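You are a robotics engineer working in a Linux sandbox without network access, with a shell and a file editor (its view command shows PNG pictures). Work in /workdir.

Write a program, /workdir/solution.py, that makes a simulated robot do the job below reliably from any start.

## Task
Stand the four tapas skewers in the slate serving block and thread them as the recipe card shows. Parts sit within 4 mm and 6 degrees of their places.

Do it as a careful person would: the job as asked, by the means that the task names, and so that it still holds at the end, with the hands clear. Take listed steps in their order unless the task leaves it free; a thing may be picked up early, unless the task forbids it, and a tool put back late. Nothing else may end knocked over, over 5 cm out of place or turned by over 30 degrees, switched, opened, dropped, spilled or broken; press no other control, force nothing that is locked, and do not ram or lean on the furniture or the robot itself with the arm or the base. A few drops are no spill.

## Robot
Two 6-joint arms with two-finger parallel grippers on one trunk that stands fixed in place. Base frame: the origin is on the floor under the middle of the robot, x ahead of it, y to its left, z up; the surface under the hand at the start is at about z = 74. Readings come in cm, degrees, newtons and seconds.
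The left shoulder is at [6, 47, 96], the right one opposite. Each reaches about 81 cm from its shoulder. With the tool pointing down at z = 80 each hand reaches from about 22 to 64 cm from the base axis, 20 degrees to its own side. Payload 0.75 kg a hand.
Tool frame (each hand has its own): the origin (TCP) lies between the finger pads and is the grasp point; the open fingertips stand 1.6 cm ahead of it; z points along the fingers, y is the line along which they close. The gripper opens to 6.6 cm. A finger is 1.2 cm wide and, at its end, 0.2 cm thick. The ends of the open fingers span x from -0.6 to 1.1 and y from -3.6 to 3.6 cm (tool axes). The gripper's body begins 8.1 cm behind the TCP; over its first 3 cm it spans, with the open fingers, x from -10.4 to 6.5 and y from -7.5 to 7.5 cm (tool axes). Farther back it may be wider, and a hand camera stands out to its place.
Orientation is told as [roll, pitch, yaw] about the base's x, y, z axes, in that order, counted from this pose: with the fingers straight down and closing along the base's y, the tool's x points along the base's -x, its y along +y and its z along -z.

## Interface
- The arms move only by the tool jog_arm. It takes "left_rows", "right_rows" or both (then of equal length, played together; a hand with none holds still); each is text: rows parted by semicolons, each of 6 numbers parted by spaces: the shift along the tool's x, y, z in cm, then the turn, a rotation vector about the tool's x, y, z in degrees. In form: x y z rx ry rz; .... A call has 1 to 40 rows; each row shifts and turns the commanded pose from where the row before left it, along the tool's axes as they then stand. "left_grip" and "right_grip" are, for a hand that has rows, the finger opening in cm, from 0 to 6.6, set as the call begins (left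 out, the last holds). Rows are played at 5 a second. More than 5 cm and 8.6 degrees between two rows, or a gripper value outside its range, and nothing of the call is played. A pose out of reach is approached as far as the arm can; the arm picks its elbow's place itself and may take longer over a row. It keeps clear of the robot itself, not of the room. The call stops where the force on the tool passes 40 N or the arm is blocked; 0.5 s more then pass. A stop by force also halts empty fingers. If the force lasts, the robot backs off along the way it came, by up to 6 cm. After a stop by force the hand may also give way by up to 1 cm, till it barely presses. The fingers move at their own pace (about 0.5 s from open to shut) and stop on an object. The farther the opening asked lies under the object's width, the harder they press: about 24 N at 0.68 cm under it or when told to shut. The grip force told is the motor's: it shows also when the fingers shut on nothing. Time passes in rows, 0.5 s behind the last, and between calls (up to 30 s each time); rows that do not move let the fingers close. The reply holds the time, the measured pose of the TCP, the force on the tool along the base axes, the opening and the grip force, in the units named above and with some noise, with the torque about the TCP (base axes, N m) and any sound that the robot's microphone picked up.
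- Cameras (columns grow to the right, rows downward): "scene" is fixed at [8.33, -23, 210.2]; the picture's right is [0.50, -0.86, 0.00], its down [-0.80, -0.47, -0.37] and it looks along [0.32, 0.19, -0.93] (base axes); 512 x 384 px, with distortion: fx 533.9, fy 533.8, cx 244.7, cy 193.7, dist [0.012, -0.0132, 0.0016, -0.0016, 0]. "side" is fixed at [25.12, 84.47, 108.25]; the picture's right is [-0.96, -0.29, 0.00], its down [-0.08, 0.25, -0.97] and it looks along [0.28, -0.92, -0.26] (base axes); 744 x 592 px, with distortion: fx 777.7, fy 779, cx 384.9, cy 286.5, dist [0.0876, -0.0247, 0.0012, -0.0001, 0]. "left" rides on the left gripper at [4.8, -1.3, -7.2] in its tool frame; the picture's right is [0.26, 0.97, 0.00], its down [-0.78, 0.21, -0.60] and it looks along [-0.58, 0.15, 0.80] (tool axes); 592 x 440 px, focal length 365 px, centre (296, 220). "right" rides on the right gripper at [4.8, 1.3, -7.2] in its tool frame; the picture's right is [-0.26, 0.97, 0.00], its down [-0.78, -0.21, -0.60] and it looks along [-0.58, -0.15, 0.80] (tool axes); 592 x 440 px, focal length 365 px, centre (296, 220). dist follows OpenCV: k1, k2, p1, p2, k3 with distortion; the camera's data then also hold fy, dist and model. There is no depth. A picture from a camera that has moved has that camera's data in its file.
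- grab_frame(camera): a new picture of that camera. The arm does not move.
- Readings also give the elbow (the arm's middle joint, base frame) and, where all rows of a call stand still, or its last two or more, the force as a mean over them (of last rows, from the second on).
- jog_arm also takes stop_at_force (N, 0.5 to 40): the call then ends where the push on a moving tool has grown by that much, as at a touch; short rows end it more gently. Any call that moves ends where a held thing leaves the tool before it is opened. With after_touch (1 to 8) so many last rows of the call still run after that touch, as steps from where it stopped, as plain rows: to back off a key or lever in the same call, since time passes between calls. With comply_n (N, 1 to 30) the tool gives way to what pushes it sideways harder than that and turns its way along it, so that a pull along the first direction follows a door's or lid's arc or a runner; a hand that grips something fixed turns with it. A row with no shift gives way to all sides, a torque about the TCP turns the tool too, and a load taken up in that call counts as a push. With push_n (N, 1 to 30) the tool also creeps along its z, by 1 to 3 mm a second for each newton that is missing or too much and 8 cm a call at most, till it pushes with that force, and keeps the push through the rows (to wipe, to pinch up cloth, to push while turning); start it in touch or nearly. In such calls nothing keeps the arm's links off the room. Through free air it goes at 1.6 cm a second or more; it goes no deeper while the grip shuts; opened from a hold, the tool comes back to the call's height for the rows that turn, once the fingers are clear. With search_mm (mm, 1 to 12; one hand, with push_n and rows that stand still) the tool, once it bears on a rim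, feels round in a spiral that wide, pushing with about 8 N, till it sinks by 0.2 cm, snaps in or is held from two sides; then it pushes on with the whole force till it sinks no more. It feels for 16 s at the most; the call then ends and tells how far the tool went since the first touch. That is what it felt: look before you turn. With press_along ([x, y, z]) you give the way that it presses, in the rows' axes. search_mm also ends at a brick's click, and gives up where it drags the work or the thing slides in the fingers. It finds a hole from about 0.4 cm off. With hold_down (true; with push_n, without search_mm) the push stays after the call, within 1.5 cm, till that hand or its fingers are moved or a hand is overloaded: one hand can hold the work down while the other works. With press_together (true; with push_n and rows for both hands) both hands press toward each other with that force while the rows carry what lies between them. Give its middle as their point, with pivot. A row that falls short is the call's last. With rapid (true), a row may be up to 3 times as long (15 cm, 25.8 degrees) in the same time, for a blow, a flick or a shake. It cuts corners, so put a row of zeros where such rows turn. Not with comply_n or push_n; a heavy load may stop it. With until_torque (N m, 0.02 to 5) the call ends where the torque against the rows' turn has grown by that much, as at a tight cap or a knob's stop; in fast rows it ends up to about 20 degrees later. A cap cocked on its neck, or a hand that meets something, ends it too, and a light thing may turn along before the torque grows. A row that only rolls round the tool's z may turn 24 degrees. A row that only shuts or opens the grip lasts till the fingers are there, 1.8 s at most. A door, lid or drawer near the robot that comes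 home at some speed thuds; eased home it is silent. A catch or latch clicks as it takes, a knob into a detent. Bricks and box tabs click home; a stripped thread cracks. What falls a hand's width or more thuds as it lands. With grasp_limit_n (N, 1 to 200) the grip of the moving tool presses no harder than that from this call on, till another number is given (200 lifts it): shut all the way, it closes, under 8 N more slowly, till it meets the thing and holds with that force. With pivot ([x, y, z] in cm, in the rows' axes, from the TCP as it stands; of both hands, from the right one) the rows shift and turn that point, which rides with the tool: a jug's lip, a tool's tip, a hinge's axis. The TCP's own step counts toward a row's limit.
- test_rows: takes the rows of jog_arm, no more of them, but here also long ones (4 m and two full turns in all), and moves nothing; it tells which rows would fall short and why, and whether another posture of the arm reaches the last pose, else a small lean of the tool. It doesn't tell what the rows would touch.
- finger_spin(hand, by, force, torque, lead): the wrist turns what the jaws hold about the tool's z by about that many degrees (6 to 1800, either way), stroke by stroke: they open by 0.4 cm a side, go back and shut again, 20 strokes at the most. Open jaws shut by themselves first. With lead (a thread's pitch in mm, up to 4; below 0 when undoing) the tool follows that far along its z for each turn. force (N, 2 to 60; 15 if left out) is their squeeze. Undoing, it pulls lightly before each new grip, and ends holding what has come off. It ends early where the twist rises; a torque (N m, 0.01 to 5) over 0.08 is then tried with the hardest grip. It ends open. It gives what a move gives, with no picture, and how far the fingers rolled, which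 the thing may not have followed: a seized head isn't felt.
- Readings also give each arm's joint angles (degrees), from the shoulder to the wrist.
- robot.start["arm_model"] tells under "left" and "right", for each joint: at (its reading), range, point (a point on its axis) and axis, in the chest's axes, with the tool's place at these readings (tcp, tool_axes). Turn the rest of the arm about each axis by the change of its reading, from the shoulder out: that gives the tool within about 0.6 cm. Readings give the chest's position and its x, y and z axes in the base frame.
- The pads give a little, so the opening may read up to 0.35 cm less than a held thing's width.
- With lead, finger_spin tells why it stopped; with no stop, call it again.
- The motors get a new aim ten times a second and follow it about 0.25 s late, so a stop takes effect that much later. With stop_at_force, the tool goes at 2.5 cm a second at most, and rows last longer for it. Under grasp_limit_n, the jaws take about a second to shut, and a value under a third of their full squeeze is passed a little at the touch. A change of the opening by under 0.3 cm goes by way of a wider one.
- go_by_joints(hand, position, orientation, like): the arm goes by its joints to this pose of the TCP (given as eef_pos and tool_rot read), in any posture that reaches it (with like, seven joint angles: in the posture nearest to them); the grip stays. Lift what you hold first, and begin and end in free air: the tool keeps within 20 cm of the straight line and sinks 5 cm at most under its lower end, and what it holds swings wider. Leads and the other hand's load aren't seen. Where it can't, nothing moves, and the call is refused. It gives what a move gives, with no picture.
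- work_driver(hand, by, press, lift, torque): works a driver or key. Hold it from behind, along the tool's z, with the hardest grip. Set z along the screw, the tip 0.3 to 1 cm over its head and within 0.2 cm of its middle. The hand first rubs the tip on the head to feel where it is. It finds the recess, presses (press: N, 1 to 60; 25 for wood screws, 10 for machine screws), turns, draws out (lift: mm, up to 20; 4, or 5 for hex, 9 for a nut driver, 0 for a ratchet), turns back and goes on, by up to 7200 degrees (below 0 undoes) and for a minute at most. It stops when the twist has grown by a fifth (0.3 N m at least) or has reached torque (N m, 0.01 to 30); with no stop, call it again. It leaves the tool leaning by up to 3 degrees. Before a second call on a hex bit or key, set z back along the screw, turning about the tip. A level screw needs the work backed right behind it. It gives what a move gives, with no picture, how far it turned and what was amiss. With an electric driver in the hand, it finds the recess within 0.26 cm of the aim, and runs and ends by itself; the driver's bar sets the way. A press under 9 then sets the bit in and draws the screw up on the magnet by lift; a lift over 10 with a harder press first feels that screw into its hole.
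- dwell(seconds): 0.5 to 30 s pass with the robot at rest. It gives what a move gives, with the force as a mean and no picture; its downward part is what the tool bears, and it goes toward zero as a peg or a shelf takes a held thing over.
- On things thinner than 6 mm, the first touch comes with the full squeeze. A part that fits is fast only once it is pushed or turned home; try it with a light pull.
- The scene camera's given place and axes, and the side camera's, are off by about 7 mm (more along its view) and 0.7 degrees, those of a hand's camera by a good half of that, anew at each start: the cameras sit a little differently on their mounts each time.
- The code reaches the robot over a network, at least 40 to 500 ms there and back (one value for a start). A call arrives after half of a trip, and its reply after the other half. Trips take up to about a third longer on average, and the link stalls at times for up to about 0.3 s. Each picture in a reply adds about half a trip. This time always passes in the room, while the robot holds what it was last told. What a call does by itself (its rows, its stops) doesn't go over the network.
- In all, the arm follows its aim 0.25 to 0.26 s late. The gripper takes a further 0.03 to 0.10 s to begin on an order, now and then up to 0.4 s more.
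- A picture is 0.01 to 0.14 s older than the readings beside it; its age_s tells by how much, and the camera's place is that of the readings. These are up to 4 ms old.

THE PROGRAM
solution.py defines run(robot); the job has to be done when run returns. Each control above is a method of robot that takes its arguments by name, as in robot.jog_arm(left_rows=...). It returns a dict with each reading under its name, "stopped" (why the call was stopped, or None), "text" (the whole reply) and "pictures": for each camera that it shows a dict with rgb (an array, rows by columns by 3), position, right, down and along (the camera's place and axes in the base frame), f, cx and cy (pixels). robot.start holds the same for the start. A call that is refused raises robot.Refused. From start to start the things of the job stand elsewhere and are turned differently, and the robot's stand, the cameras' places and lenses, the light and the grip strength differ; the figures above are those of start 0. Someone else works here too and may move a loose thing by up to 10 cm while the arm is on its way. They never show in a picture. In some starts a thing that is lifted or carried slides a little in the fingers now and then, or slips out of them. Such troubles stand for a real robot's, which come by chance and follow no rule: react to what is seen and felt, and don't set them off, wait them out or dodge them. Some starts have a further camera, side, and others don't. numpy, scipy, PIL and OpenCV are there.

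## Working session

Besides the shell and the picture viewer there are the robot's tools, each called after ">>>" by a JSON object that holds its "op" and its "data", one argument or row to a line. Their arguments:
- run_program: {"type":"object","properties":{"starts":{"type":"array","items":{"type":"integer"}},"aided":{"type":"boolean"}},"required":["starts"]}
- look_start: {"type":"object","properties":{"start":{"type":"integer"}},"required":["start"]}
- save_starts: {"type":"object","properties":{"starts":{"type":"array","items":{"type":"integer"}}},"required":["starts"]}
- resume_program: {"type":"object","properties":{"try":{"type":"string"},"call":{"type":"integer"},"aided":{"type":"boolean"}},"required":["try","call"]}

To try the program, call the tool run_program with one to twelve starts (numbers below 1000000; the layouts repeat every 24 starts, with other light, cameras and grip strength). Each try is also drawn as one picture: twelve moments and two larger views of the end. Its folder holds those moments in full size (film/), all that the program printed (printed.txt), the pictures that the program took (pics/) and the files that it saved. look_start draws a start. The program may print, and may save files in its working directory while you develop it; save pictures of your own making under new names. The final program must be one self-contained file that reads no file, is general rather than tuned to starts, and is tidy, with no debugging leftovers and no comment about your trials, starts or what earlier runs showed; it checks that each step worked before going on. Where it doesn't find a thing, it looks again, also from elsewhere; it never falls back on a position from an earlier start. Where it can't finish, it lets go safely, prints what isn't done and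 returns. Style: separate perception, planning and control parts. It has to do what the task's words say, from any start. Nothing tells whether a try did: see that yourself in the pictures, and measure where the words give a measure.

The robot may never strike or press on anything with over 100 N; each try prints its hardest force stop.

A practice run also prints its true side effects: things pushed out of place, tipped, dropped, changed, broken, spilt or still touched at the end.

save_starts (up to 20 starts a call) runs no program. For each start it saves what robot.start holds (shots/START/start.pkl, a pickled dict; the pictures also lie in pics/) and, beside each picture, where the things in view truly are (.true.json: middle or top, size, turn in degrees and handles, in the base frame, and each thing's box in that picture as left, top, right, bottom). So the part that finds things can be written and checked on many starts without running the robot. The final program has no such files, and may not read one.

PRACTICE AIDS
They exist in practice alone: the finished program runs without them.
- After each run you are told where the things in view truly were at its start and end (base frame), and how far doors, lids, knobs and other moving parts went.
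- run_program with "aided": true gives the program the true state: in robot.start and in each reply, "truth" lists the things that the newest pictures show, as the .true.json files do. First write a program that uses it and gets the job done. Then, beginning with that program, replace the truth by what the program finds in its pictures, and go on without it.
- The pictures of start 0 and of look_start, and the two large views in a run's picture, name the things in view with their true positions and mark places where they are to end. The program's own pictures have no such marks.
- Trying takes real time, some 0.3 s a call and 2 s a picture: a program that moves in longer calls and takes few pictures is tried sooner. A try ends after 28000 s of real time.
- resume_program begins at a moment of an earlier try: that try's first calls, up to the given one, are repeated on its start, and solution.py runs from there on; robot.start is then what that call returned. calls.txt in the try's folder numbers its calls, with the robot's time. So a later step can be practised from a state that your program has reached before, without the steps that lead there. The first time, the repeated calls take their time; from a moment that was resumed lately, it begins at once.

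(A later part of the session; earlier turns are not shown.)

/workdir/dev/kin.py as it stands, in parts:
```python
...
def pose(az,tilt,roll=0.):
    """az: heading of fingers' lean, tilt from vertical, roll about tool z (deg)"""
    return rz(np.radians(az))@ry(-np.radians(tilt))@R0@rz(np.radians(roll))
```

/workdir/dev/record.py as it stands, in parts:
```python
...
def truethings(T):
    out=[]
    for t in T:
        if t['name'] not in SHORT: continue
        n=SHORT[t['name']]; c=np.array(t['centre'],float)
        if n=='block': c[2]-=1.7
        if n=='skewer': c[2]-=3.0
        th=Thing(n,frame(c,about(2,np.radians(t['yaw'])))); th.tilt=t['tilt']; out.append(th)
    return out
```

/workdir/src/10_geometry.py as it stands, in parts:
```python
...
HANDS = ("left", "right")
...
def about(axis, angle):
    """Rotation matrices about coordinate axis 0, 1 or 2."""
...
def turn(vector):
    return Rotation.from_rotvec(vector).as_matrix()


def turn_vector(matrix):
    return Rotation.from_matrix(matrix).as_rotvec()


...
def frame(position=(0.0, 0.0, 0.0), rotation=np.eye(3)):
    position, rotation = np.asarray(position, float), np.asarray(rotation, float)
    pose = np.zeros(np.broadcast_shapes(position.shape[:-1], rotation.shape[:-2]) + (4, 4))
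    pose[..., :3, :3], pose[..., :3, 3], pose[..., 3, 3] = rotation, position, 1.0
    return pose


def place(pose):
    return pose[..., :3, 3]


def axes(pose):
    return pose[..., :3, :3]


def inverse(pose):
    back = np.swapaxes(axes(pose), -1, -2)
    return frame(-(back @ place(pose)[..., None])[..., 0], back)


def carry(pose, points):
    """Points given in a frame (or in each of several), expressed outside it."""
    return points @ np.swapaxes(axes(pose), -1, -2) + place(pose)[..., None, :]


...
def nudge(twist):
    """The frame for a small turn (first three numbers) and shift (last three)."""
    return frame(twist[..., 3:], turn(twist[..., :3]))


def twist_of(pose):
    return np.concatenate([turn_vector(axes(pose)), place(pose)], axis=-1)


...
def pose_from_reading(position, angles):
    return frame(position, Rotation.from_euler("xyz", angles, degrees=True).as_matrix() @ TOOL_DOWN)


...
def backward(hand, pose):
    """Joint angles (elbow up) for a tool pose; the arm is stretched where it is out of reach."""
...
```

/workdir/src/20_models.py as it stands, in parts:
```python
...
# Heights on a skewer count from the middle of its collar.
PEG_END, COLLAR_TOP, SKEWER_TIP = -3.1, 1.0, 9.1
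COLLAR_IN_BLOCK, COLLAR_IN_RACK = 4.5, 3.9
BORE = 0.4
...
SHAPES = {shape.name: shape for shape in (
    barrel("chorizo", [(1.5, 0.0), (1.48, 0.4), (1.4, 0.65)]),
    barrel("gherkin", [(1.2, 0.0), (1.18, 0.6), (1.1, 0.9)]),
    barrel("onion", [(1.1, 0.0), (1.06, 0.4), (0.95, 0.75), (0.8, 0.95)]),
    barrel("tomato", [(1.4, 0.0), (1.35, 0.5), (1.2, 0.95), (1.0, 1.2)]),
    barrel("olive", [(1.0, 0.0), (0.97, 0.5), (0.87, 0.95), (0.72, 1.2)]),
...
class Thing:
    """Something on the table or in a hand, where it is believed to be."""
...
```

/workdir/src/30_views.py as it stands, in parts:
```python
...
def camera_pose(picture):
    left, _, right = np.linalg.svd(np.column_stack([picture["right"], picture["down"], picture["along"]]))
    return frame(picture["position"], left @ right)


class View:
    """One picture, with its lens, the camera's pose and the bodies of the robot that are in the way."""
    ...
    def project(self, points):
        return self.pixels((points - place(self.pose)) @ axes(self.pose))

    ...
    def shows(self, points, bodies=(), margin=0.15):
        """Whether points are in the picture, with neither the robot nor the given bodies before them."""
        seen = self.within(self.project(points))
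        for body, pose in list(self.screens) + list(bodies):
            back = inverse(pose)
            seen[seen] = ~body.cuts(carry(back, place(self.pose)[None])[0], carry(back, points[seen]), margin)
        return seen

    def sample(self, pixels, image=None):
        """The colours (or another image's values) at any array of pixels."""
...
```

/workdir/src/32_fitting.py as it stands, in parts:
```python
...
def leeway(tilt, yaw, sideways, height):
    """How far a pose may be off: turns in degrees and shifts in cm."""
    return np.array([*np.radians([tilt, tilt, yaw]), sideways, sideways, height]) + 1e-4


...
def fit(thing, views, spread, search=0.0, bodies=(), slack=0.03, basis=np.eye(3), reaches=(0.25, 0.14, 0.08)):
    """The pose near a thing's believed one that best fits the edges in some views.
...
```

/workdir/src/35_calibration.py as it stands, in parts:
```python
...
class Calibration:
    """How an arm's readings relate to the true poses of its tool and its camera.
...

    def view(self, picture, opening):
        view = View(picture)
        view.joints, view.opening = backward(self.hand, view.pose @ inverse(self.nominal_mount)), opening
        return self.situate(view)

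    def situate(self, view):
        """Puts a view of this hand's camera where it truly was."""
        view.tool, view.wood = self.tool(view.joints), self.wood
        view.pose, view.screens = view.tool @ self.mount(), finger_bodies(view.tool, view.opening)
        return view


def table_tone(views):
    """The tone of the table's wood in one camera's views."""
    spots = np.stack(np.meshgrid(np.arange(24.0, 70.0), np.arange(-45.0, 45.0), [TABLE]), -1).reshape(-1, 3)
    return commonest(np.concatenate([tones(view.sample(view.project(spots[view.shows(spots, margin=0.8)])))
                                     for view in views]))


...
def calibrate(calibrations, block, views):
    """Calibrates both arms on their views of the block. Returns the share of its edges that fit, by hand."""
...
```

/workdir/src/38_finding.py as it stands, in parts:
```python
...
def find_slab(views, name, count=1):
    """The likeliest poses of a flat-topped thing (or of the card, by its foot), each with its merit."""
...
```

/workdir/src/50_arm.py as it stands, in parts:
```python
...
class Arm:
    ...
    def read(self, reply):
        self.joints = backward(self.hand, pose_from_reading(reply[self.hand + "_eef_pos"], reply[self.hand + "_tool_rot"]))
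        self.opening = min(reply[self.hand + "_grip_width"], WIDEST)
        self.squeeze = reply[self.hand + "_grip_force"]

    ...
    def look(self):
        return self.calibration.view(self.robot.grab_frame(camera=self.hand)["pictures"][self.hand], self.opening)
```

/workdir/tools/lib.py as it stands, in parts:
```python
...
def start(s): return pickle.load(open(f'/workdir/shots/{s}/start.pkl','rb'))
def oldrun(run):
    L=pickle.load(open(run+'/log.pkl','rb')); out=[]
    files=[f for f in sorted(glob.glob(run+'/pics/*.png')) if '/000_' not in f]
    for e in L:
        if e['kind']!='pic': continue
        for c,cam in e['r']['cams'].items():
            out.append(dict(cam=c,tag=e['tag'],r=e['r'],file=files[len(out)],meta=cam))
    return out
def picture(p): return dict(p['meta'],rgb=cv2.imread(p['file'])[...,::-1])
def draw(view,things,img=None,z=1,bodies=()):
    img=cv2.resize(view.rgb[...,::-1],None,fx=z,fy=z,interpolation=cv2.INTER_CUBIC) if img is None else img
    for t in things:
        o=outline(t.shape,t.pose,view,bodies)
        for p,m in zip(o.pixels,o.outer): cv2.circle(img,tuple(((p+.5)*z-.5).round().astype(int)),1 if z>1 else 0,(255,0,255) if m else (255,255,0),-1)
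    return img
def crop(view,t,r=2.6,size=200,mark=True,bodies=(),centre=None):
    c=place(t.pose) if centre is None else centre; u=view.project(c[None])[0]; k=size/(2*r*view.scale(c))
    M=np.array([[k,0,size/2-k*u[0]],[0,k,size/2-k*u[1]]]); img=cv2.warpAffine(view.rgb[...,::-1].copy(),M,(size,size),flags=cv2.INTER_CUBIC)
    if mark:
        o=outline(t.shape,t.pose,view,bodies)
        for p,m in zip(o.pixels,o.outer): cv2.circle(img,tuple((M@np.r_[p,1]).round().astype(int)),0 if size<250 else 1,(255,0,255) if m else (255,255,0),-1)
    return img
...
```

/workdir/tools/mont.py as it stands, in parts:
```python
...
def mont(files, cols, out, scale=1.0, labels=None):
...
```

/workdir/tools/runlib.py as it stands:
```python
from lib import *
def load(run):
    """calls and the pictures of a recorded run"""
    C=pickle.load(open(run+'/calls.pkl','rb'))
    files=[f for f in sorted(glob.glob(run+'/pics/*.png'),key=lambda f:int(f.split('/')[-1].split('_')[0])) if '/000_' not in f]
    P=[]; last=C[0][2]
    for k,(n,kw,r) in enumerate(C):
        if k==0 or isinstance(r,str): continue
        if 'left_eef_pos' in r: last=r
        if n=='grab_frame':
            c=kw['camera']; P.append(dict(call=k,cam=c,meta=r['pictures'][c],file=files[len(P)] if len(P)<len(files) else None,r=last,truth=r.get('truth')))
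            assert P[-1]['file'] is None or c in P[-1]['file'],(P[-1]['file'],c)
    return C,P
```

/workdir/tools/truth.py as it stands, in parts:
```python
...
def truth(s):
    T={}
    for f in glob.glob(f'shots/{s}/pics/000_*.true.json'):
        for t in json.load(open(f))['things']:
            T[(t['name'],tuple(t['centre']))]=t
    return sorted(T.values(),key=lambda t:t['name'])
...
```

View /workdir/view/a.png

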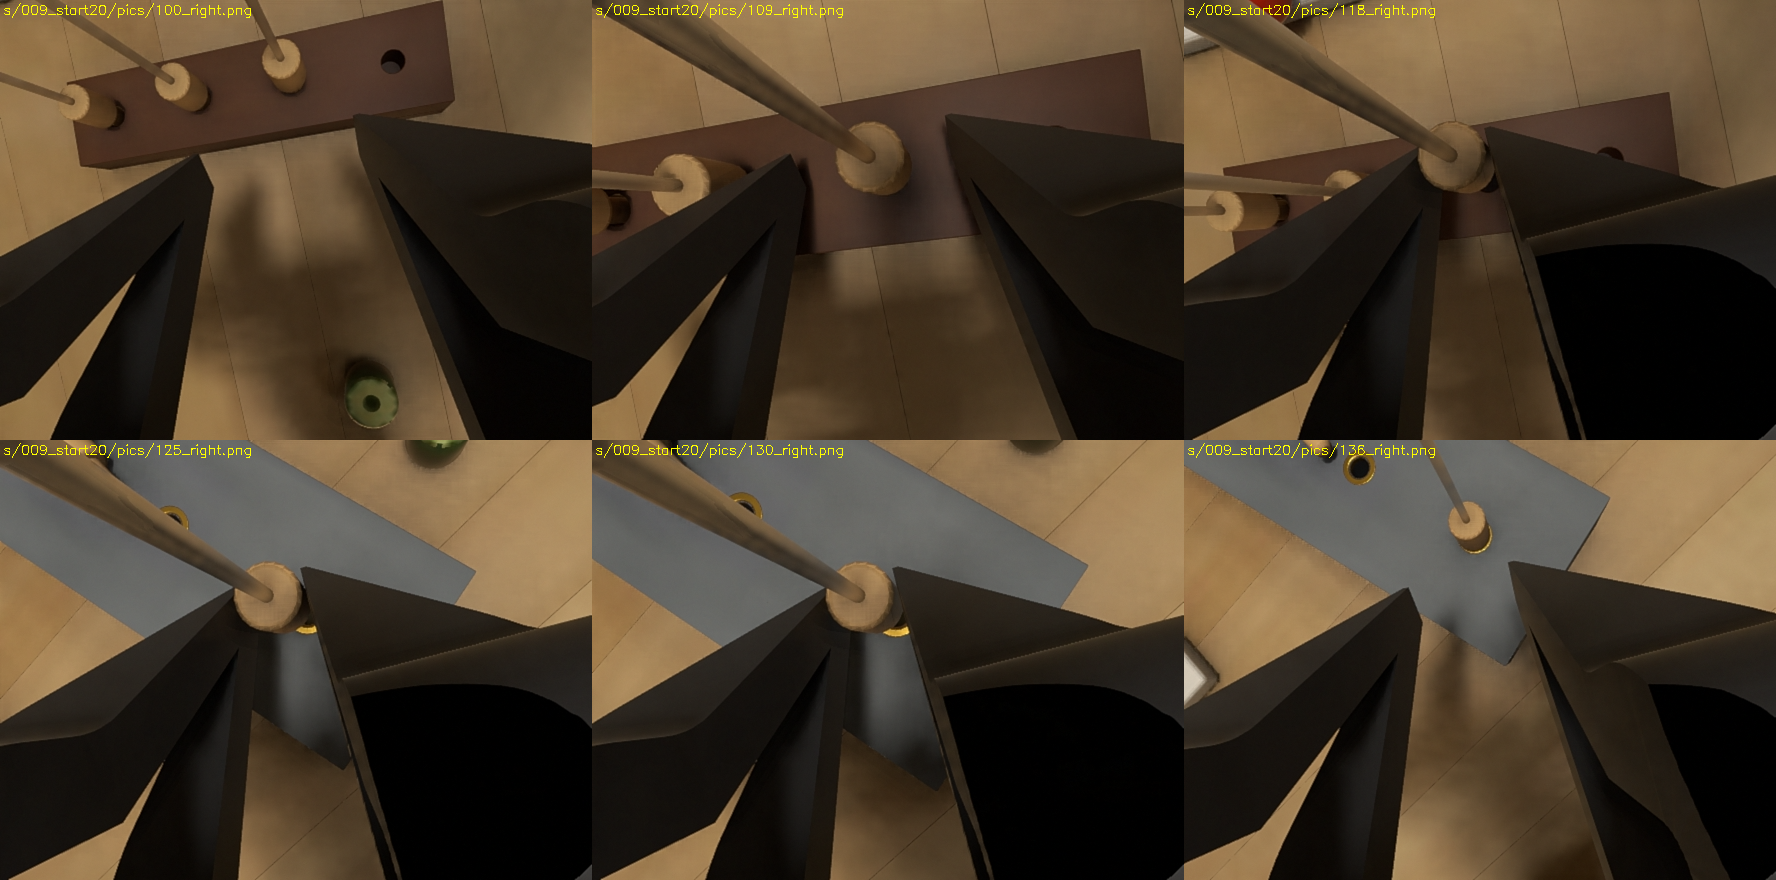

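```bash
cd /workdir; cat > /tmp/a.py <<'EOF'
import sys; sys.path.insert(0,'/workdir/tools')
from runlib import *
C,P=load('runs/009_start20')
seen=set()
for t in C[0][2]['truth']:
    if t['name'] not in seen: print(t); seen.add(t['name'])
for k in (53,69,71,73,75,105,107,109,111):
    r=C[k][2]
    print(k,[ (t['centre'],t['tilt'],t['foot_top_z'],t['size']) for t in r.get('truth',[]) if 'skewer' in t['name'] and t['centre'][1]>-10])
EOF
python3 /tmp/a.py; ls runs/009_start20/film; cat runs/009_start20/printed.txt | head
```

```text
{'name': 'slate serving block', 'centre': [47.5, 0.4, 75.7], 'size': [26.0, 8.0, 3.4], 'yaw': 13.0, 'tilt': 0, 'foot_top_z': [74.0, 77.4]}
{'name': 'tapas skewer', 'centre': [36.5, -24.5, 80.9], 'size': [1.4, 1.4, 12.2], 'yaw': -94.0, 'tilt': 0, 'foot_top_z': [74.8, 87.0]}
{'name': 'chorizo slice', 'centre': [46.3, 21.0, 75.8], 'size': [3.0, 3.0, 1.3], 'yaw': -165.0, 'tilt': 0, 'foot_top_z': [75.2, 76.5]}
{'name': 'manchego cube', 'centre': [40.8, 11.9, 75.0], 'size': [2.0, 2.0, 2.0], 'yaw': -163.0, 'tilt': 0, 'foot_top_z': [74.0, 76.0]}
{'name': 'green olive', 'centre': [65.4, -9.3, 75.2], 'size': [2.0, 2.0, 2.4], 'yaw': 34.0, 'tilt': 0, 'foot_top_z': [74.0, 76.4]}
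{'name': 'gherkin chunk', 'centre': [63.4, -30.4, 74.9], 'size': [2.4, 2.4, 1.8], 'yaw': 143.0, 'tilt': 0, 'foot_top_z': [74.0, 75.8]}
{'name': 'pearl onion', 'centre': [39.6, -35.6, 74.9], 'size': [2.2, 2.2, 1.9], 'yaw': 175.0, 'tilt': 0, 'foot_top_z': [74.0, 75.9]}
{'name': 'cherry tomato', 'centre': [48.8, -34.0, 76.4], 'size': [2.8, 2.8, 2.4], 'yaw': 11.0, 'tilt': 0, 'foot_top_z': [75.2, 77.6]}
53 []
69 [([45.1, -0.2, 83.5], 3, [77.4, 89.6], [1.4, 1.4, 12.2])]
71 [([46.0, 0.1, 83.5], 7, [77.3, 89.6], [1.4, 1.4, 12.2])]
73 [([51.8, 0.1, 78.1], 90, [77.3, 78.9], [1.4, 1.4, 12.2])]
75 [([51.8, 0.1, 78.1], 90, [77.3, 78.9], [1.4, 1.4, 12.2])]
105 [([51.8, 0.1, 78.1], 90, [77.3, 78.9], [1.4, 1.4, 12.2]), ([38.9, -1.5, 83.5], 0, [77.4, 89.6], [1.4, 1.4, 12.2])]
107 [([51.8, 0.1, 78.1], 90, [77.3, 78.9], [1.4, 1.4, 12.2]), ([39.5, -1.8, 83.3], 7, [77.2, 89.5], [1.4, 1.4, 12.2])]
109 [([51.8, 0.1, 78.1], 90, [77.3, 78.9], [1.4, 1.4, 12.2]), ([38.8, -1.7, 81.5], 0, [75.4, 87.6], [1.4, 1.4, 12.2])]
111 [([51.8, 0.1, 78.1], 90, [77.3, 78.9], [1.4, 1.4, 12.2]), ([38.8, -1.7, 81.5], 0, [75.4, 87.6], [1.4, 1.4, 12.2])]
00_0s.png
01_23s.png
02_52s.png
03_82s.png
04_119s.png
05_154s.png
06_196s.png
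07_250s.png
08_314s.png
09_391s.png
10_492s.png
11_578s.png
```

View /workdir/runs/009_start20/film.png

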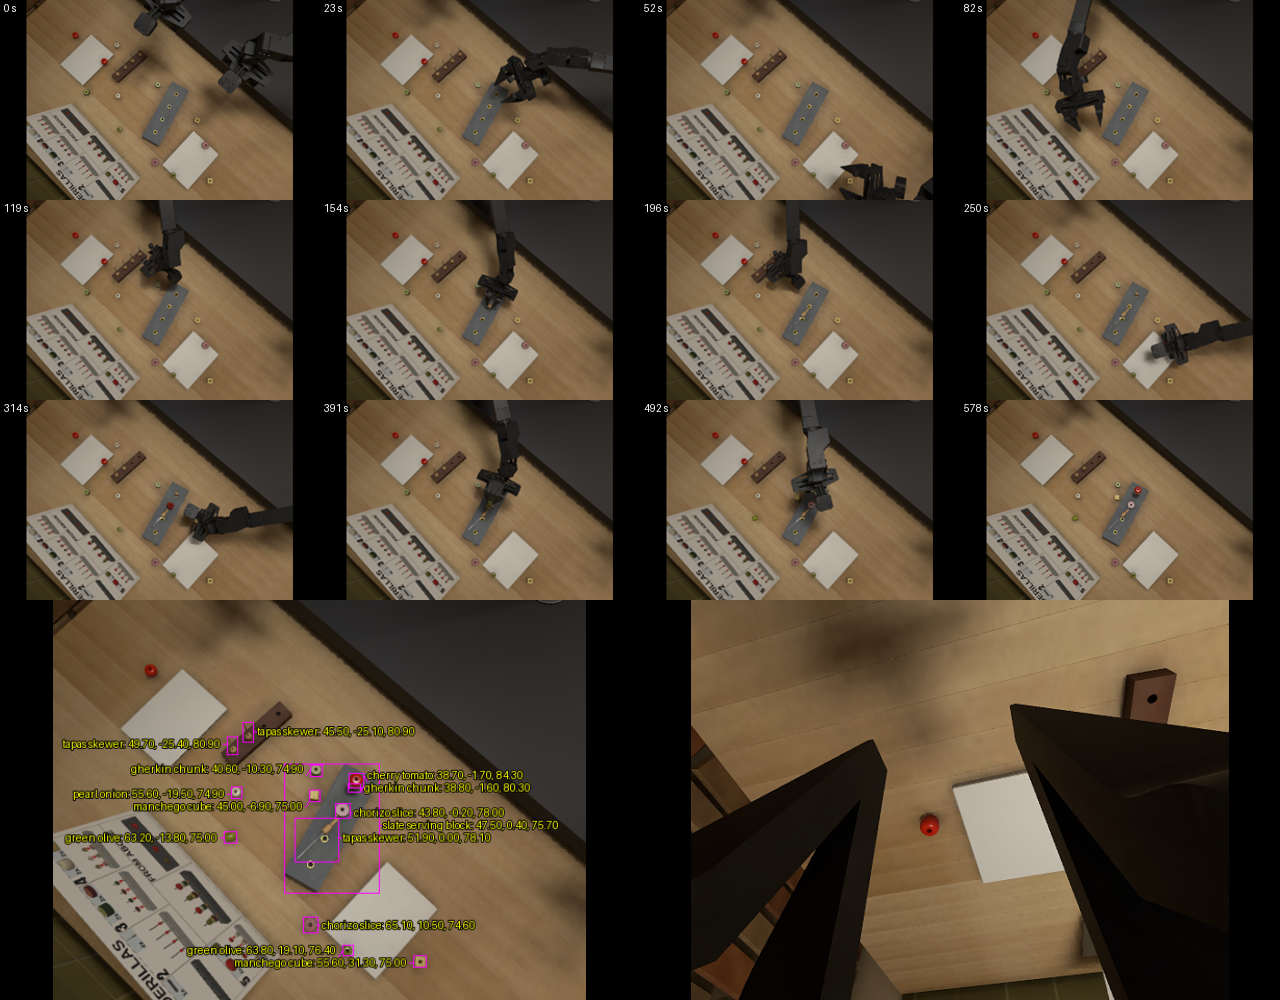

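```bash
cd /workdir; cat > /tmp/a.py <<'EOF'
import sys; sys.path.insert(0,'/workdir/tools')
from runlib import *
C,P=load('runs/009_start20')
s=C[0][2]
print({k:v for k,v in C[105][2].items() if k not in('truth','text','pictures')})
print(C[105][2]['text'])
print(C[106][2]['pictures'], C[106][2]['text'])
M={h:inverse(pose_from_reading(s[h+'_eef_pos'],s[h+'_tool_rot']))@camera_pose(s['pictures'][h]) for h in HANDS}
for p in P[19:70]:
    h=p['cam']; r=p['r']; a=pose_from_reading(r[h+'_eef_pos'],r[h+'_tool_rot']); b=camera_pose(p['meta'])@inverse(M[h])
    print(p['call'],h,place(b)-place(a),np.degrees(backward(h,b)-backward(h,a)),p['meta'].get('age_s'), C[p['call']-1][0], C[p['call']-1][1].get(h+'_rows','').count('0.00000 0.00000 0.00000 0.00000 0.00000 0.00000'))
EOF
python3 /tmp/a.py
```

```text
{'stopped': None, 'clock': 221.3, 'left_eef_pos': [24.89, 41.99, 103.94], 'left_tool_rot': [0.0, -0.2, 0.1], 'left_force': [0.4, 0.2, 0.7], 'left_wrist_torque': [0.0, -0.02, -0.02], 'left_grip_width': 6.62, 'left_grip_force': 0.1, 'left_joint angles': [14.9, -31.3, 0.0, 122.8, 0.0, 88.3, 15.0], 'left_elbow': [-4.12, 49.71, 124.52], 'right_eef_pos': [37.94, -1.03, 80.67], 'right_tool_rot': [-2.2, 34.2, 143.8], 'right_force': [-0.4, -0.6, 4.0], 'right_wrist_torque': [-0.13, 0.07, -0.07], 'right_grip_width': 1.31, 'right_grip_force': 9.0, 'right_joint angles': [66.7, 56.9, 0.0, 52.9, -34.6, 78.5, -68.2], 'right_elbow': [17.14, -20.81, 107.45], "right joints allow a turn about the tool's z of": [240.0, -100.0], 'chest position': [-0.01, 0.01, 96.01], 'chest axes': [[1.0, 0.0, 0.0001], [0.0, 1.0, 0.0], [-0.0001, 0.0, 1.0]]}
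clock: 221.3
left_eef_pos: [24.89, 41.99, 103.94]
left_tool_rot: [0.0, -0.2, 0.1]
left_force: [0.4, 0.2, 0.7]
left_wrist_torque: [0.0, -0.02, -0.02]
left_grip_width: 6.62
left_grip_force: 0.1
left_joint angles: [14.9, -31.3, 0.0, 122.8, 0.0, 88.3, 15.0]
left_elbow: [-4.12, 49.71, 124.52]
right_eef_pos: [37.94, -1.03, 80.67]
right_tool_rot: [-2.2, 34.2, 143.8]
right_force: [-0.4, -0.6, 4.0]
right_wrist_torque: [-0.13, 0.07, -0.07]
right_grip_width: 1.31
right_grip_force: 9.0
right_joint angles: [66.7, 56.9, 0.0, 52.9, -34.6, 78.5, -68.2]
right_elbow: [17.14, -20.81, 107.45]
right joints allow a turn about the tool's z of: [240.0, -100.0]
chest position: [-0.01, 0.01, 96.01]
chest axes: [[1.0, 0.0, 0.0001], [0.0, 1.0, 0.0], [-0.0001, 0.0, 1.0]]
{'right': {'position': array([37.05, -2.17, 89.31]), 'right': array([-0.72, -0.67, -0.18]), 'down': array([-0.69,  0.73,  0.06]), 'along': array([ 0.09,  0.17, -0.98]), 'f': 364.6, 'cx': 296.0, 'cy': 220.0, 'age_s': 0.045}} taken
42 right [0.14 0.02 0.04] [-0.06  0.12 -0.3  -0.16  0.12  0.01] 0.023 jog_arm 1
44 right [0.16 0.04 0.03] [-0.04  0.12 -0.3  -0.22  0.09 -0.01] 0.017 jog_arm 2
50 right [0.16 0.04 0.02] [-0.07  0.15 -0.34 -0.13  0.13  0.03] 0.022 jog_arm 2
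54 right [0.15 0.03 0.02] [-0.03  0.13 -0.29 -0.21  0.12  0.06] 0.031 jog_arm 7
56 right [0.14 0.05 0.01] [-0.02  0.17 -0.33 -0.15  0.13  0.07] 0.027 jog_arm 1
58 right [0.11 0.17 0.03] [-0.01  0.28 -0.54  0.02  0.04 -0.07] 0.043 jog_arm 2
60 right [0.1  0.17 0.06] [ 0.02  0.21 -0.47  0.03  0.1  -0.07] 0.019 jog_arm 2
62 right [0.1  0.18 0.05] [ 0.03  0.26 -0.55  0.01  0.15 -0.01] 0.016 jog_arm 2
63 right [0.1  0.18 0.05] [ 0.03  0.26 -0.55  0.    0.14  0.  ] 0.028 grab_frame 0
70 right [0.09 0.17 0.03] [ 0.03  0.24 -0.46  0.01  0.07  0.01] 0.017 jog_arm 1
72 right [0.1  0.19 0.02] [ 0.02  0.27 -0.5   0.    0.   -0.01] 0.024 jog_arm 1
75 right [0.08 0.15 0.05] [ 0.01  0.19 -0.41  0.05  0.07 -0.05] 0.035 jog_arm 1
79 right [0.14 0.04 0.04] [-0.01  0.15 -0.34 -0.21  0.13 -0.01] 0.018 jog_arm 1
81 right [0.15 0.03 0.03] [-0.06  0.15 -0.36 -0.11  0.13  0.02] 0.044 jog_arm 2
87 right [0.16 0.05 0.05] [-0.03  0.16 -0.42 -0.17  0.21  0.04] 0.02 jog_arm 2
93 right [0.16 0.04 0.04] [-0.04  0.14 -0.36 -0.14  0.13 -0.  ] 0.045 jog_arm 7
95 right [0.15 0.06 0.05] [-0.01  0.13 -0.38 -0.17  0.13 -0.  ] 0.018 jog_arm 1
97 right [0.14 0.13 0.03] [-0.03  0.76 -1.52 -0.15  0.54 -0.39] 0.039 jog_arm 2
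99 right [0.15 0.11 0.01] [-0.06  0.32 -0.59 -0.13  0.16 -0.06] 0.028 jog_arm 2
101 right [0.17 0.11 0.05] [-0.09  0.3  -0.66 -0.09  0.13 -0.17] 0.039 jog_arm 2
102 right [0.17 0.11 0.05] [-0.09  0.3  -0.67 -0.09  0.13 -0.17] 0.021 grab_frame 0
106 right [0.15 0.13 0.03] [-0.06  0.34 -0.72 -0.1   0.17 -0.16] 0.045 jog_arm 1
108 right [ 0.28 -0.   -0.11] [-0.23  0.48 -0.7  -0.1   0.14 -0.15] 0.042 jog_arm 1
111 right [0.15 0.12 0.05] [-0.08  0.38 -0.84 -0.05  0.24 -0.21] 0.02 jog_arm 1
114 left [ 0.06  0.02 -0.02] [ 0.06  0.07 -0.08 -0.04 -0.    0.11] 0.037 jog_arm 2
116 left [ 0.1   0.05 -0.03] [ 0.1   0.1  -0.11  0.04 -0.04  0.09] 0.043 jog_arm 2
118 left [ 0.06  0.04 -0.04] [ 0.06  0.05  0.02  0.08 -0.16  0.01] 0.037 jog_arm 2
124 left [ 0.08  0.03 -0.03] [ 0.09  0.08 -0.07 -0.02 -0.1   0.09] 0.039 jog_arm 7
126 left [ 0.1   0.03 -0.02] [ 0.11  0.11 -0.16 -0.05  0.01  0.21] 0.032 jog_arm 1
128 left [ 0.14  0.03 -0.09] [ 0.1   0.17 -0.15  0.06 -0.05  0.07] 0.033 jog_arm 2
130 left [ 0.16  0.01 -0.04] [ 0.11  0.47 -0.83  0.03  0.36  0.08] 0.043 jog_arm 2
132 left [ 0.19  0.02 -0.04] [ 0.15  0.31 -0.5  -0.02  0.14  0.16] 0.03 jog_arm 2
133 left [ 0.19  0.02 -0.02] [ 0.15  0.3  -0.51 -0.01  0.15  0.16] 0.042 grab_frame 0
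138 left [ 0.15  0.03 -0.07] [ 0.12  0.29 -0.42  0.02  0.17  0.15] 0.035 jog_arm 1
140 left [ 0.17  0.04 -0.05] [ 0.14  0.24 -0.37  0.03  0.11  0.17] 0.037 jog_arm 1
142 left [ 0.18  0.03 -0.04] [ 0.14  0.27 -0.46  0.03  0.16  0.14] 0.042 jog_arm 1
145 left [ 0.15  0.02 -0.04] [ 0.12  0.26 -0.41  0.01  0.18  0.17] 0.03 jog_arm 1
148 left [ 0.15 -0.02 -0.02] [ 0.08  0.18 -0.26  0.06  0.01  0.08] 0.044 jog_arm 2
150 left [ 0.16  0.02 -0.05] [ 0.15  0.22 -0.28  0.01  0.08  0.18] 0.038 jog_arm 2
156 left [ 0.17 -0.01 -0.05] [ 0.11  0.23 -0.36  0.15  0.09  0.01] 0.026 jog_arm 2
162 left [ 0.16  0.02 -0.04] [ 0.14  0.21 -0.35  0.14  0.2   0.05] 0.027 jog_arm 7
164 left [ 0.16  0.03 -0.02] [ 0.14  0.14 -0.23  0.02  0.03  0.14] 0.044 jog_arm 1
166 left [ 0.17 -0.01 -0.05] [ 0.1   0.28 -0.42  0.07  0.14  0.05] 0.04 jog_arm 3
168 left [ 0.17  0.   -0.04] [ 0.12  0.38 -0.64 -0.02  0.27  0.16] 0.045 jog_arm 2
170 left [ 0.19 -0.01 -0.04] [ 0.1   0.35 -0.59  0.1   0.22  0.06] 0.043 jog_arm 2
171 left [ 0.18 -0.01 -0.03] [ 0.1   0.33 -0.56  0.09  0.21  0.05] 0.031 grab_frame 0
178 left [ 0.18 -0.01 -0.07] [ 0.14  0.36 -0.54 -0.04  0.2   0.19] 0.038 jog_arm 1
180 left [ 0.13  0.   -0.09] [ 0.07  0.28 -0.36  0.08  0.1   0.05] 0.024 jog_arm 1
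182 left [ 0.14 -0.   -0.07] [ 0.09  0.25 -0.32  0.02  0.04  0.13] 0.04 jog_arm 1
185 left [ 0.15 -0.   -0.06] [ 0.11  0.26 -0.33 -0.02  0.07  0.19] 0.018 jog_arm 1
188 right [ 0.08 -0.01 -0.06] [-0.06  0.19 -0.27  0.15  0.1  -0.15] 0.022 jog_arm 2
```

```bash
cd /workdir; cat > /tmp/a.py <<'EOF'
import sys; sys.path.insert(0,'/workdir/tools')
from runlib import *
from scipy.optimize import least_squares
np.set_printoptions(precision=3)
def go(name,pairs):
  for h in HANDS:
    A=np.array([pose_from_reading(r[h+'_eef_pos'],r[h+'_tool_rot']) for c,r,m in pairs if c==h]); B=np.array([camera_pose(m) for c,r,m in pairs if c==h])
    if len(A)<5: continue
    M=inverse(A[0])@B[0]
    def res(v,mode):
        T=frame(place(A)+v[:3],turn(v[3:6]*mode)@axes(A))@M@nudge(v[6:])
        d=twist_of(inverse(T)@B); return (d*[30,30,30,1,1,1]).ravel()
    for mode in (0,1):
        s=least_squares(res,np.zeros(12),args=(mode,),loss='soft_l1',f_scale=.02); v=s.x; Mm=M@nudge(v[6:])
        print(name,h,len(A),'b',v[:3],np.degrees(v[3:6]*mode),'m',place(Mm),np.degrees(turn_vector(axes(Mm))),'rms',np.median(np.abs(res(v,mode).reshape(-1,6)),0)*1.48)
for run in ('runs/009_start20','runs/009_start18'):
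    C,P=load(run); go(run[-7:],[(p['cam'],p['r'],p['meta']) for p in P])
for run in ('runs/007_start10','runs/006_start17','runs/005_start5','runs/005_start19'):
    go(run[-7:],[(p['cam'],p['r'],p['meta']) for p in oldrun(run)])
EOF
python3 /tmp/a.py
```

```text
start20 left 35 b [ 0.102 -0.092  0.063] [ 0. -0.  0.] m [ 4.833 -1.277 -7.253] [-31.223 -23.958  72.432] rms [0.016 0.021 0.015 0.018 0.02  0.013]
start20 left 35 b [ 0.113 -0.09   0.066] [-0.003 -0.061  0.073] m [ 4.834 -1.274 -7.254] [-31.148 -23.986  72.469] rms [0.019 0.017 0.009 0.018 0.022 0.013]
start20 right 84 b [ 0.066  0.088 -0.021] [-0.  0.  0.] m [ 4.831  1.279 -7.239] [-25.696 -33.398 100.734] rms [0.022 0.031 0.02  0.014 0.018 0.019]
start20 right 84 b [ 0.074  0.093 -0.017] [ 0.01  -0.071  0.062] m [ 4.831  1.282 -7.24 ] [-25.68  -33.359 100.806] rms [0.019 0.017 0.014 0.015 0.019 0.018]
start18 left 110 b [-0.034 -0.106  0.057] [ 0. -0.  0.] m [ 4.829 -1.276 -7.245] [-31.254 -23.985  72.39 ] rms [0.028 0.034 0.029 0.016 0.016 0.015]
start18 left 110 b [-0.037 -0.09   0.058] [0.114 0.013 0.05 ] m [ 4.83  -1.274 -7.248] [-31.157 -23.986  72.433] rms [0.019 0.017 0.021 0.016 0.016 0.013]
start18 right 9 b [ 0.091 -0.029  0.007] [-0. -0.  0.] m [ 4.82   1.289 -7.217] [-25.75  -33.394 100.759] rms [0.02  0.068 0.014 0.018 0.02  0.013]
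start18 right 9 b [ 0.087 -0.018  0.017] [0.107 0.014 0.036] m [ 4.819  1.29  -7.215] [-25.672 -33.368 100.788] rms [0.01  0.019 0.015 0.022 0.024 0.015]
start10 left 56 b [-0.069 -0.11   0.097] [-0. -0.  0.] m [ 4.831 -1.276 -7.214] [-31.082 -24.096  72.467] rms [0.022 0.022 0.031 0.021 0.015 0.011]
start10 left 56 b [-0.078 -0.127  0.099] [-0.121  0.057 -0.088] m [ 4.828 -1.28  -7.212] [-31.162 -23.974  72.426] rms [0.011 0.019 0.018 0.019 0.015 0.01 ]
start10 right 27 b [ 0.099 -0.039 -0.026] [ 0.  0. -0.] m [ 4.834  1.276 -7.239] [-25.567 -33.409 100.85 ] rms [0.024 0.037 0.026 0.015 0.01  0.015]
start10 right 27 b [ 0.093 -0.058 -0.03 ] [-0.136  0.047 -0.027] m [ 4.835  1.276 -7.239] [-25.679 -33.37  100.849] rms [0.02  0.009 0.009 0.015 0.007 0.016]
start17 left 55 b [-0.092  0.084  0.117] [-0. -0. -0.] m [ 4.66  -1.232 -6.945] [-31.046 -23.951  72.381] rms [0.016 0.014 0.01  0.009 0.007 0.007]
start17 left 55 b [-0.102  0.074  0.116] [-0.075  0.068 -0.061] m [ 4.658 -1.235 -6.94 ] [-31.153 -23.942  72.329] rms [0.015 0.01  0.01  0.009 0.006 0.013]
start17 right 21 b [-0.041 -0.07  -0.016] [ 0. -0.  0.] m [ 4.829  1.279 -7.241] [-25.585 -33.396 100.776] rms [0.032 0.032 0.032 0.011 0.026 0.009]
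start17 right 21 b [-0.054 -0.081 -0.024] [-0.115  0.079  0.141] m [ 4.826  1.287 -7.245] [-25.672 -33.392 100.916] rms [0.012 0.011 0.016 0.011 0.02  0.009]
_start5 left 40 b [0.001 0.121 0.095] [-0. -0. -0.] m [ 4.828 -1.278 -7.204] [-31.186 -24.041  72.463] rms [0.024 0.016 0.015 0.013 0.015 0.015]
_start5 left 40 b [0.005 0.116 0.099] [-0.04  -0.039 -0.02 ] m [ 4.828 -1.279 -7.206] [-31.163 -23.988  72.456] rms [0.023 0.013 0.014 0.013 0.015 0.014]
_start5 right 40 b [-0.091  0.001 -0.025] [ 0.  0. -0.] m [ 4.829  1.285 -7.249] [-25.636 -33.444 100.797] rms [0.022 0.018 0.015 0.014 0.023 0.016]
_start5 right 40 b [-0.087 -0.007 -0.026] [-0.05  -0.022 -0.071] m [ 4.829  1.28  -7.249] [-25.71  -33.387 100.764] rms [0.02  0.018 0.013 0.014 0.023 0.015]
start19 left 40 b [-0.048  0.067  0.016] [-0.  0. -0.] m [ 4.824 -1.279 -7.271] [-31.19  -24.07   72.419] rms [0.02  0.016 0.019 0.018 0.015 0.019]
start19 left 40 b [-0.042  0.057  0.024] [-0.082 -0.059 -0.014] m [ 4.824 -1.28  -7.272] [-31.149 -23.975  72.435] rms [0.019 0.016 0.018 0.018 0.015 0.017]
start19 right 40 b [-0.046 -0.035 -0.025] [-0.  0.  0.] m [ 4.834  1.282 -7.253] [-25.596 -33.419 100.76 ] rms [0.018 0.021 0.014 0.013 0.019 0.015]
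start19 right 40 b [-0.041 -0.045 -0.025] [-0.108 -0.052  0.052] m [ 4.833  1.287 -7.251] [-25.679 -33.396 100.861] rms [0.016 0.018 0.014 0.012 0.02  0.015]
```

```bash
cd /workdir; python3 - <<'EOF'
import re
p='src/35_calibration.py'; s=open(p).read()
s=s.replace('''    def view(self, picture, opening):
        view = View(picture)
        view.joints, view.opening = backward(self.hand, view.pose @ inverse(self.nominal_mount)), opening
        return self.situate(view)
''','''    def view(self, picture, joints, opening):
        view = View(picture)
        view.joints, view.opening = joints, opening
        return self.situate(view)
''')
open(p,'w').write(s)
p='src/50_arm.py'; s=open(p).read()
s=s.replace('''        return self.calibration.view(self.robot.grab_frame(camera=self.hand)["pictures"][self.hand], self.opening)''','''        picture = self.robot.grab_frame(camera=self.hand)["pictures"][self.hand]
        return self.calibration.view(picture, self.joints, self.opening)''')
open(p,'w').write(s)
p='src/20_models.py'; s=open(p).read()
s=s.replace("PEG_END, COLLAR_TOP, SKEWER_TIP = -3.1, 1.0, 9.1","PEG_END, COLLAR_TOP, SKEWER_TIP = -3.0, 1.0, 9.2").replace("COLLAR_IN_BLOCK, COLLAR_IN_RACK = 4.5, 3.9","COLLAR_IN_BLOCK, COLLAR_IN_RACK = 4.4, 3.8")
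open(p,'w').write(s)
for p in ('tools/lib.py','dev/record.py'):
    s=open(p).read().replace("c[2]-=3.0","c[2]-=3.1"); open(p,'w').write(s)
EOF
cat >> tools/runlib.py <<'EOF'
def joints_of(h,r): return backward(h,pose_from_reading(r[h+'_eef_pos'],r[h+'_tool_rot']))
def mkview(cal,p): h=p['cam']; return cal[h].view(picture(p),joints_of(h,p['r']),min(6.6,p['r'][h+'_grip_width']))
def calibrated(run,verbose=True):
    s=int(run.split('start')[1])
    if os.path.exists(run+'/calls.pkl'):
        C,P=load(run); st=C[0][2]; sel={h:[p for p in P if p['cam']==h][1:9] for h in HANDS}
    else:
        st=start(s); P=oldrun(run); sel={h:[p for p in P if p['cam']==h and p['tag'] in ('cal','')][:12] for h in HANDS}
    cal={h:Calibration(h,inverse(pose_from_reading(st[h+'_eef_pos'],st[h+'_tool_rot']))@camera_pose(st['pictures'][h])) for h in HANDS}
    views={h:[mkview(cal,p) for p in sel[h]] for h in HANDS}
    T=truethings(truth(s%24)); b=[x for x in T if x.name=='block'][0]; true=b.pose.copy(); t=time.time()
    q=calibrate(cal,b,views); off=b.pose@inverse(true)
    if verbose:
        print(run,q,'blk err',twist_of(inverse(true)@b.pose),'%.1f s'%(time.time()-t))
        for h in HANDS: e=cal[h].errors; print('  ',np.degrees(e[:6]),np.degrees(e[6:10]),e[10:13],np.degrees(e[13:16]),e[16:])
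    for x in T:
        if x is not b: x.pose=off@x.pose
    return cal,b,T,P,off
EOF
cat > /tmp/a.py <<'EOF'
import sys; sys.path.insert(0,'/workdir/tools')
from runlib import *
cal,b,T,P,off=calibrated('runs/009_start20'); d={p['call']:p for p in P}
G=dict(skewer=(79,81,87),chorizo=(114,116,118),manchego=(148,150,156),olive=(188,190,192),gherkin=(222,224,230),onion=(260,262,265),tomato=(290,292,296))
ims=[]
for n,ks in G.items():
    V=[mkview(cal,d[k]) for k in ks]; t=min([t for t in T if t.name==n],key=lambda t:np.linalg.norm(place(t.pose)-place(V[2].tool)))
    f=fit(t,V,leeway(1,8 if n=='manchego' else 0,1,.3),.7); print(n,place(f.pose)-place(t.pose),'%.2f %.2f'%(f.edges,f.colour)); t.pose=f.pose
    ims+=[crop(V[0],t,size=380,r=2),crop(V[2],t,size=380,r=2)]
mont(ims,5,'view/a.png')
EOF
OMP_NUM_THREADS=1 python3 /tmp/a.py
```

```text
runs/009_start20 {'left': np.float64(0.925100471313228), 'right': np.float64(0.9573491680063142)} blk err [ 0.    0.    0.   -0.04 -0.08  0.  ] 0.9 s
   [-0.74  0.14  0.4   2.33 -0.44  1.52] [-0.24 -0.23  0.26  0.07] [-0.04 -0.12  0.19] [-0.04  0.22 -0.03] [ 0.11  0.07 -0.51]
   [ 0.3   0.12 -0.36 -1.45  0.78 -2.18] [-0.09  0.42  0.24  0.05] [0.04 0.12 0.18] [-0.03 -0.02 -0.27] [ 0.25 -0.01  1.14]
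skewer [ 0.13  0.   -0.19] 0.93 0.92
chorizo [0.02 0.11 0.18] 0.91 0.53
manchego [ 0.08 -0.   -0.07] 0.85 0.72
olive [-0.11 -0.1   0.17] 0.91 0.39
gherkin [-0.29 -0.11  0.21] 0.89 0.21
onion [-0.23  0.1   0.23] 0.94 0.60
tomato [-0.17  0.04 -0.1 ] 0.93 0.51
```

View /workdir/view/a.png

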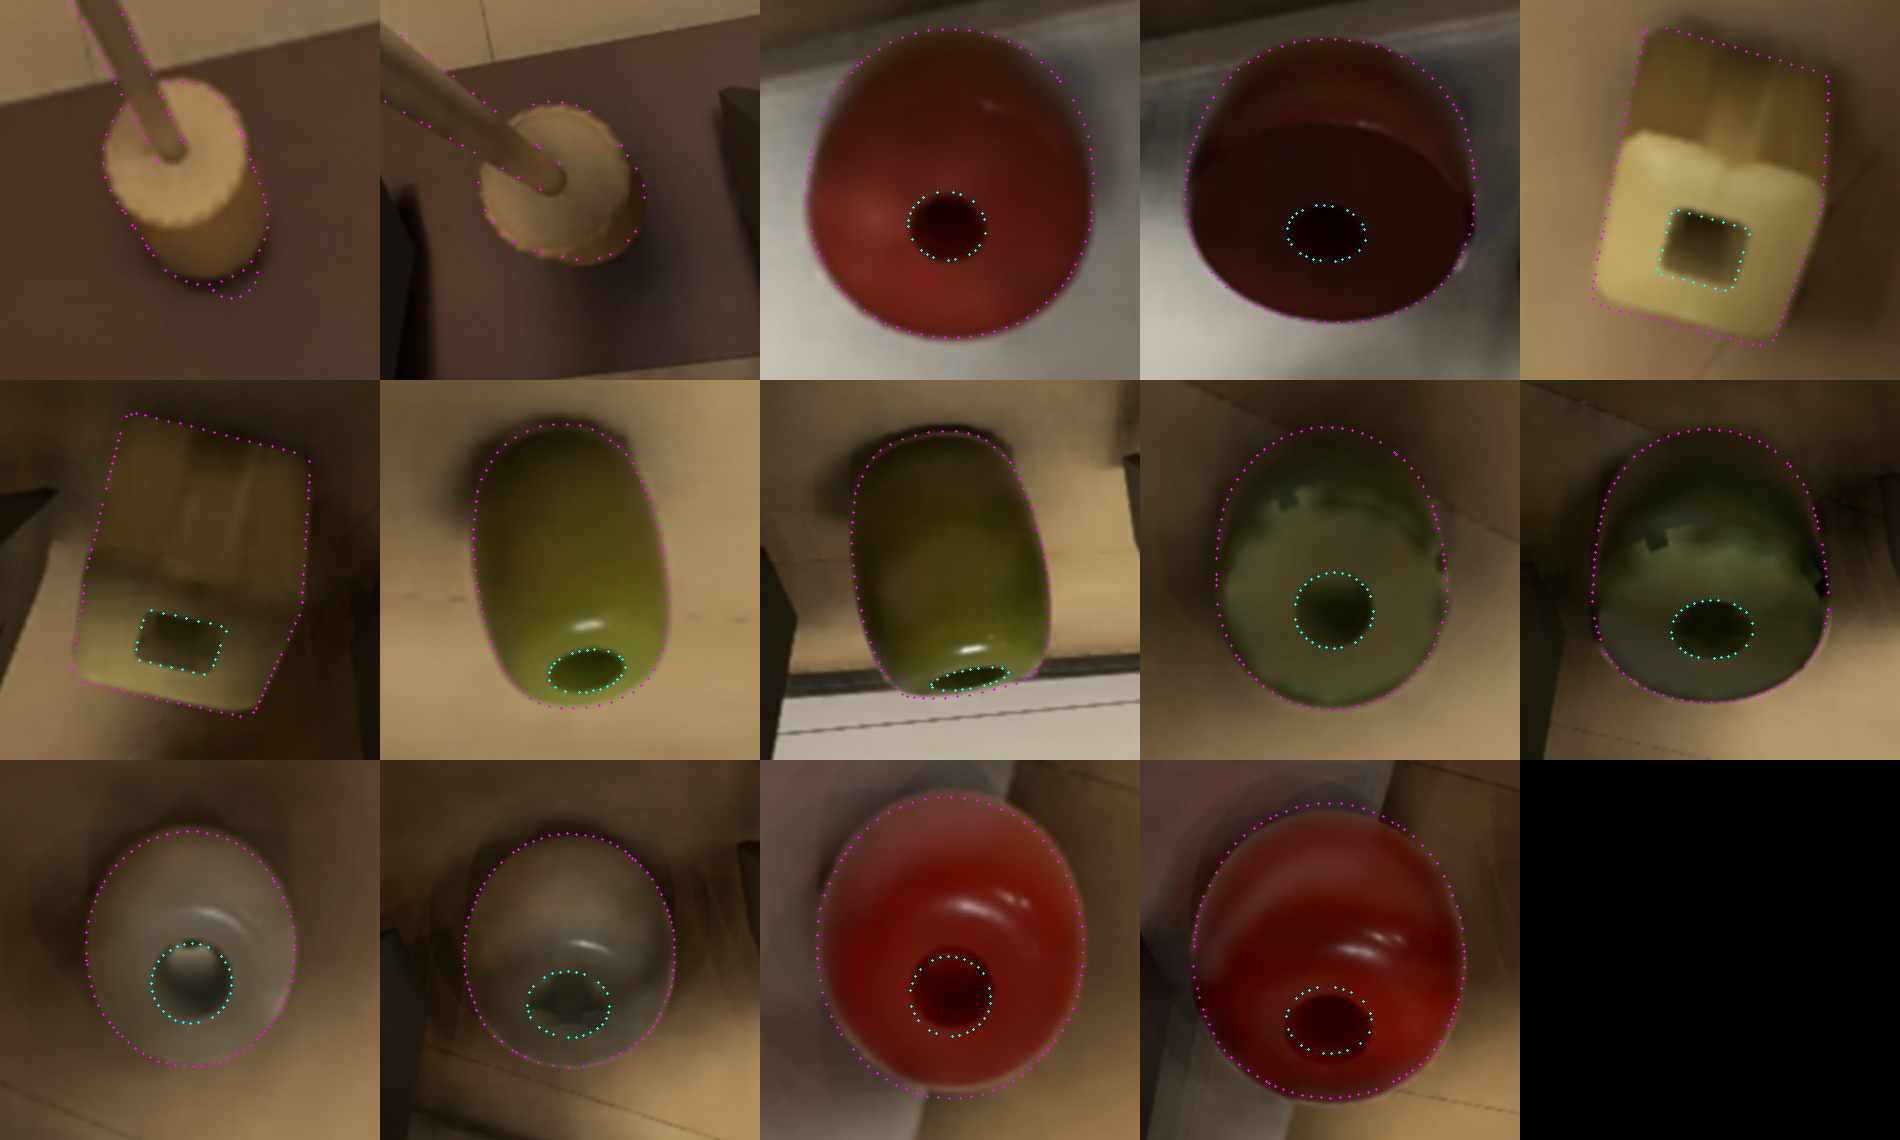

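```bash
cd /workdir; cat > /tmp/a.py <<'EOF'
import sys; sys.path.insert(0,'/workdir/tools')
from runlib import *
print([(s,[t['yaw'] for t in truth(s) if 'slate' in t['name']][0]) for s in range(24)])
cal,b,T,P,off=calibrated('runs/007_start10',False)
V=[mkview(cal,p) for p in P if p['cam'] in HANDS]
st=start(10); v=View(st['pictures']['scene']); v.wood=table_tone([v]); card=Thing('card',find_slab([v],'card')[0][0])
c=carry(card.pose,SHAPES['card'].corners)
mid=c.mean(0); sel=sorted(V,key=lambda v:-v.shows(carry(card.pose,SHAPES['card'].skin)).sum())[:4]
f=fit(card,sel,leeway(4,4,2,.3),2.,reaches=(1.,.5,.25,.1)); print(twist_of(inverse(card.pose)@f.pose),f.edges,f.colour,f.doubt); card.pose=f.pose
ims=[draw(v,[card]) for v in sel[:3]]
v=sel[0]; g=np.stack(np.meshgrid(np.linspace(21,-21,840),np.linspace(29.7,0,594)),-1); pts=np.stack([0*g[...,0],g[...,0],g[...,1]],-1)@about(1,np.radians(30)).T
w=carry(card.pose,pts.reshape(-1,3)); best=np.zeros((len(w),3)); sc=np.zeros(len(w))
for v in V:
    s=v.shows(w)*v.focal[0]/np.linalg.norm(w-place(v.pose),axis=1); m=s>sc
    if m.any(): best[m]=v.sample(v.project(w[m])); sc[m]=s[m]
cv2.imwrite('view/b.png',best.reshape(594,840,3)[...,::-1]*1.4)
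mont(ims,3,'view/a.png')
EOF
OMP_NUM_THREADS=1 python3 /tmp/a.py
```

```text
[(0, 114.0), (1, 24.0), (2, 172.0), (3, -92.0), (4, -92.0), (5, 93.0), (6, -3.0), (7, -106.0), (8, -90.0), (9, -7.0), (10, -143.0), (11, -87.0), (12, -133.0), (13, -101.0), (14, 90.0), (15, -44.0), (16, -87.0), (17, 160.0), (18, 169.0), (19, -90.0), (20, 13.0), (21, -17.0), (22, -21.0), (23, -86.0)]
[-0.   -0.02  0.    1.49 -0.79  0.49] 0.8837604635764429 0.7101134 [0.   0.   0.   0.11 0.07 0.08][ WARN:0@25.336] global loadsave.cpp:1063 imwrite_ Unsupported depth image for selected encoder is fallbacked to CV_8U.
```

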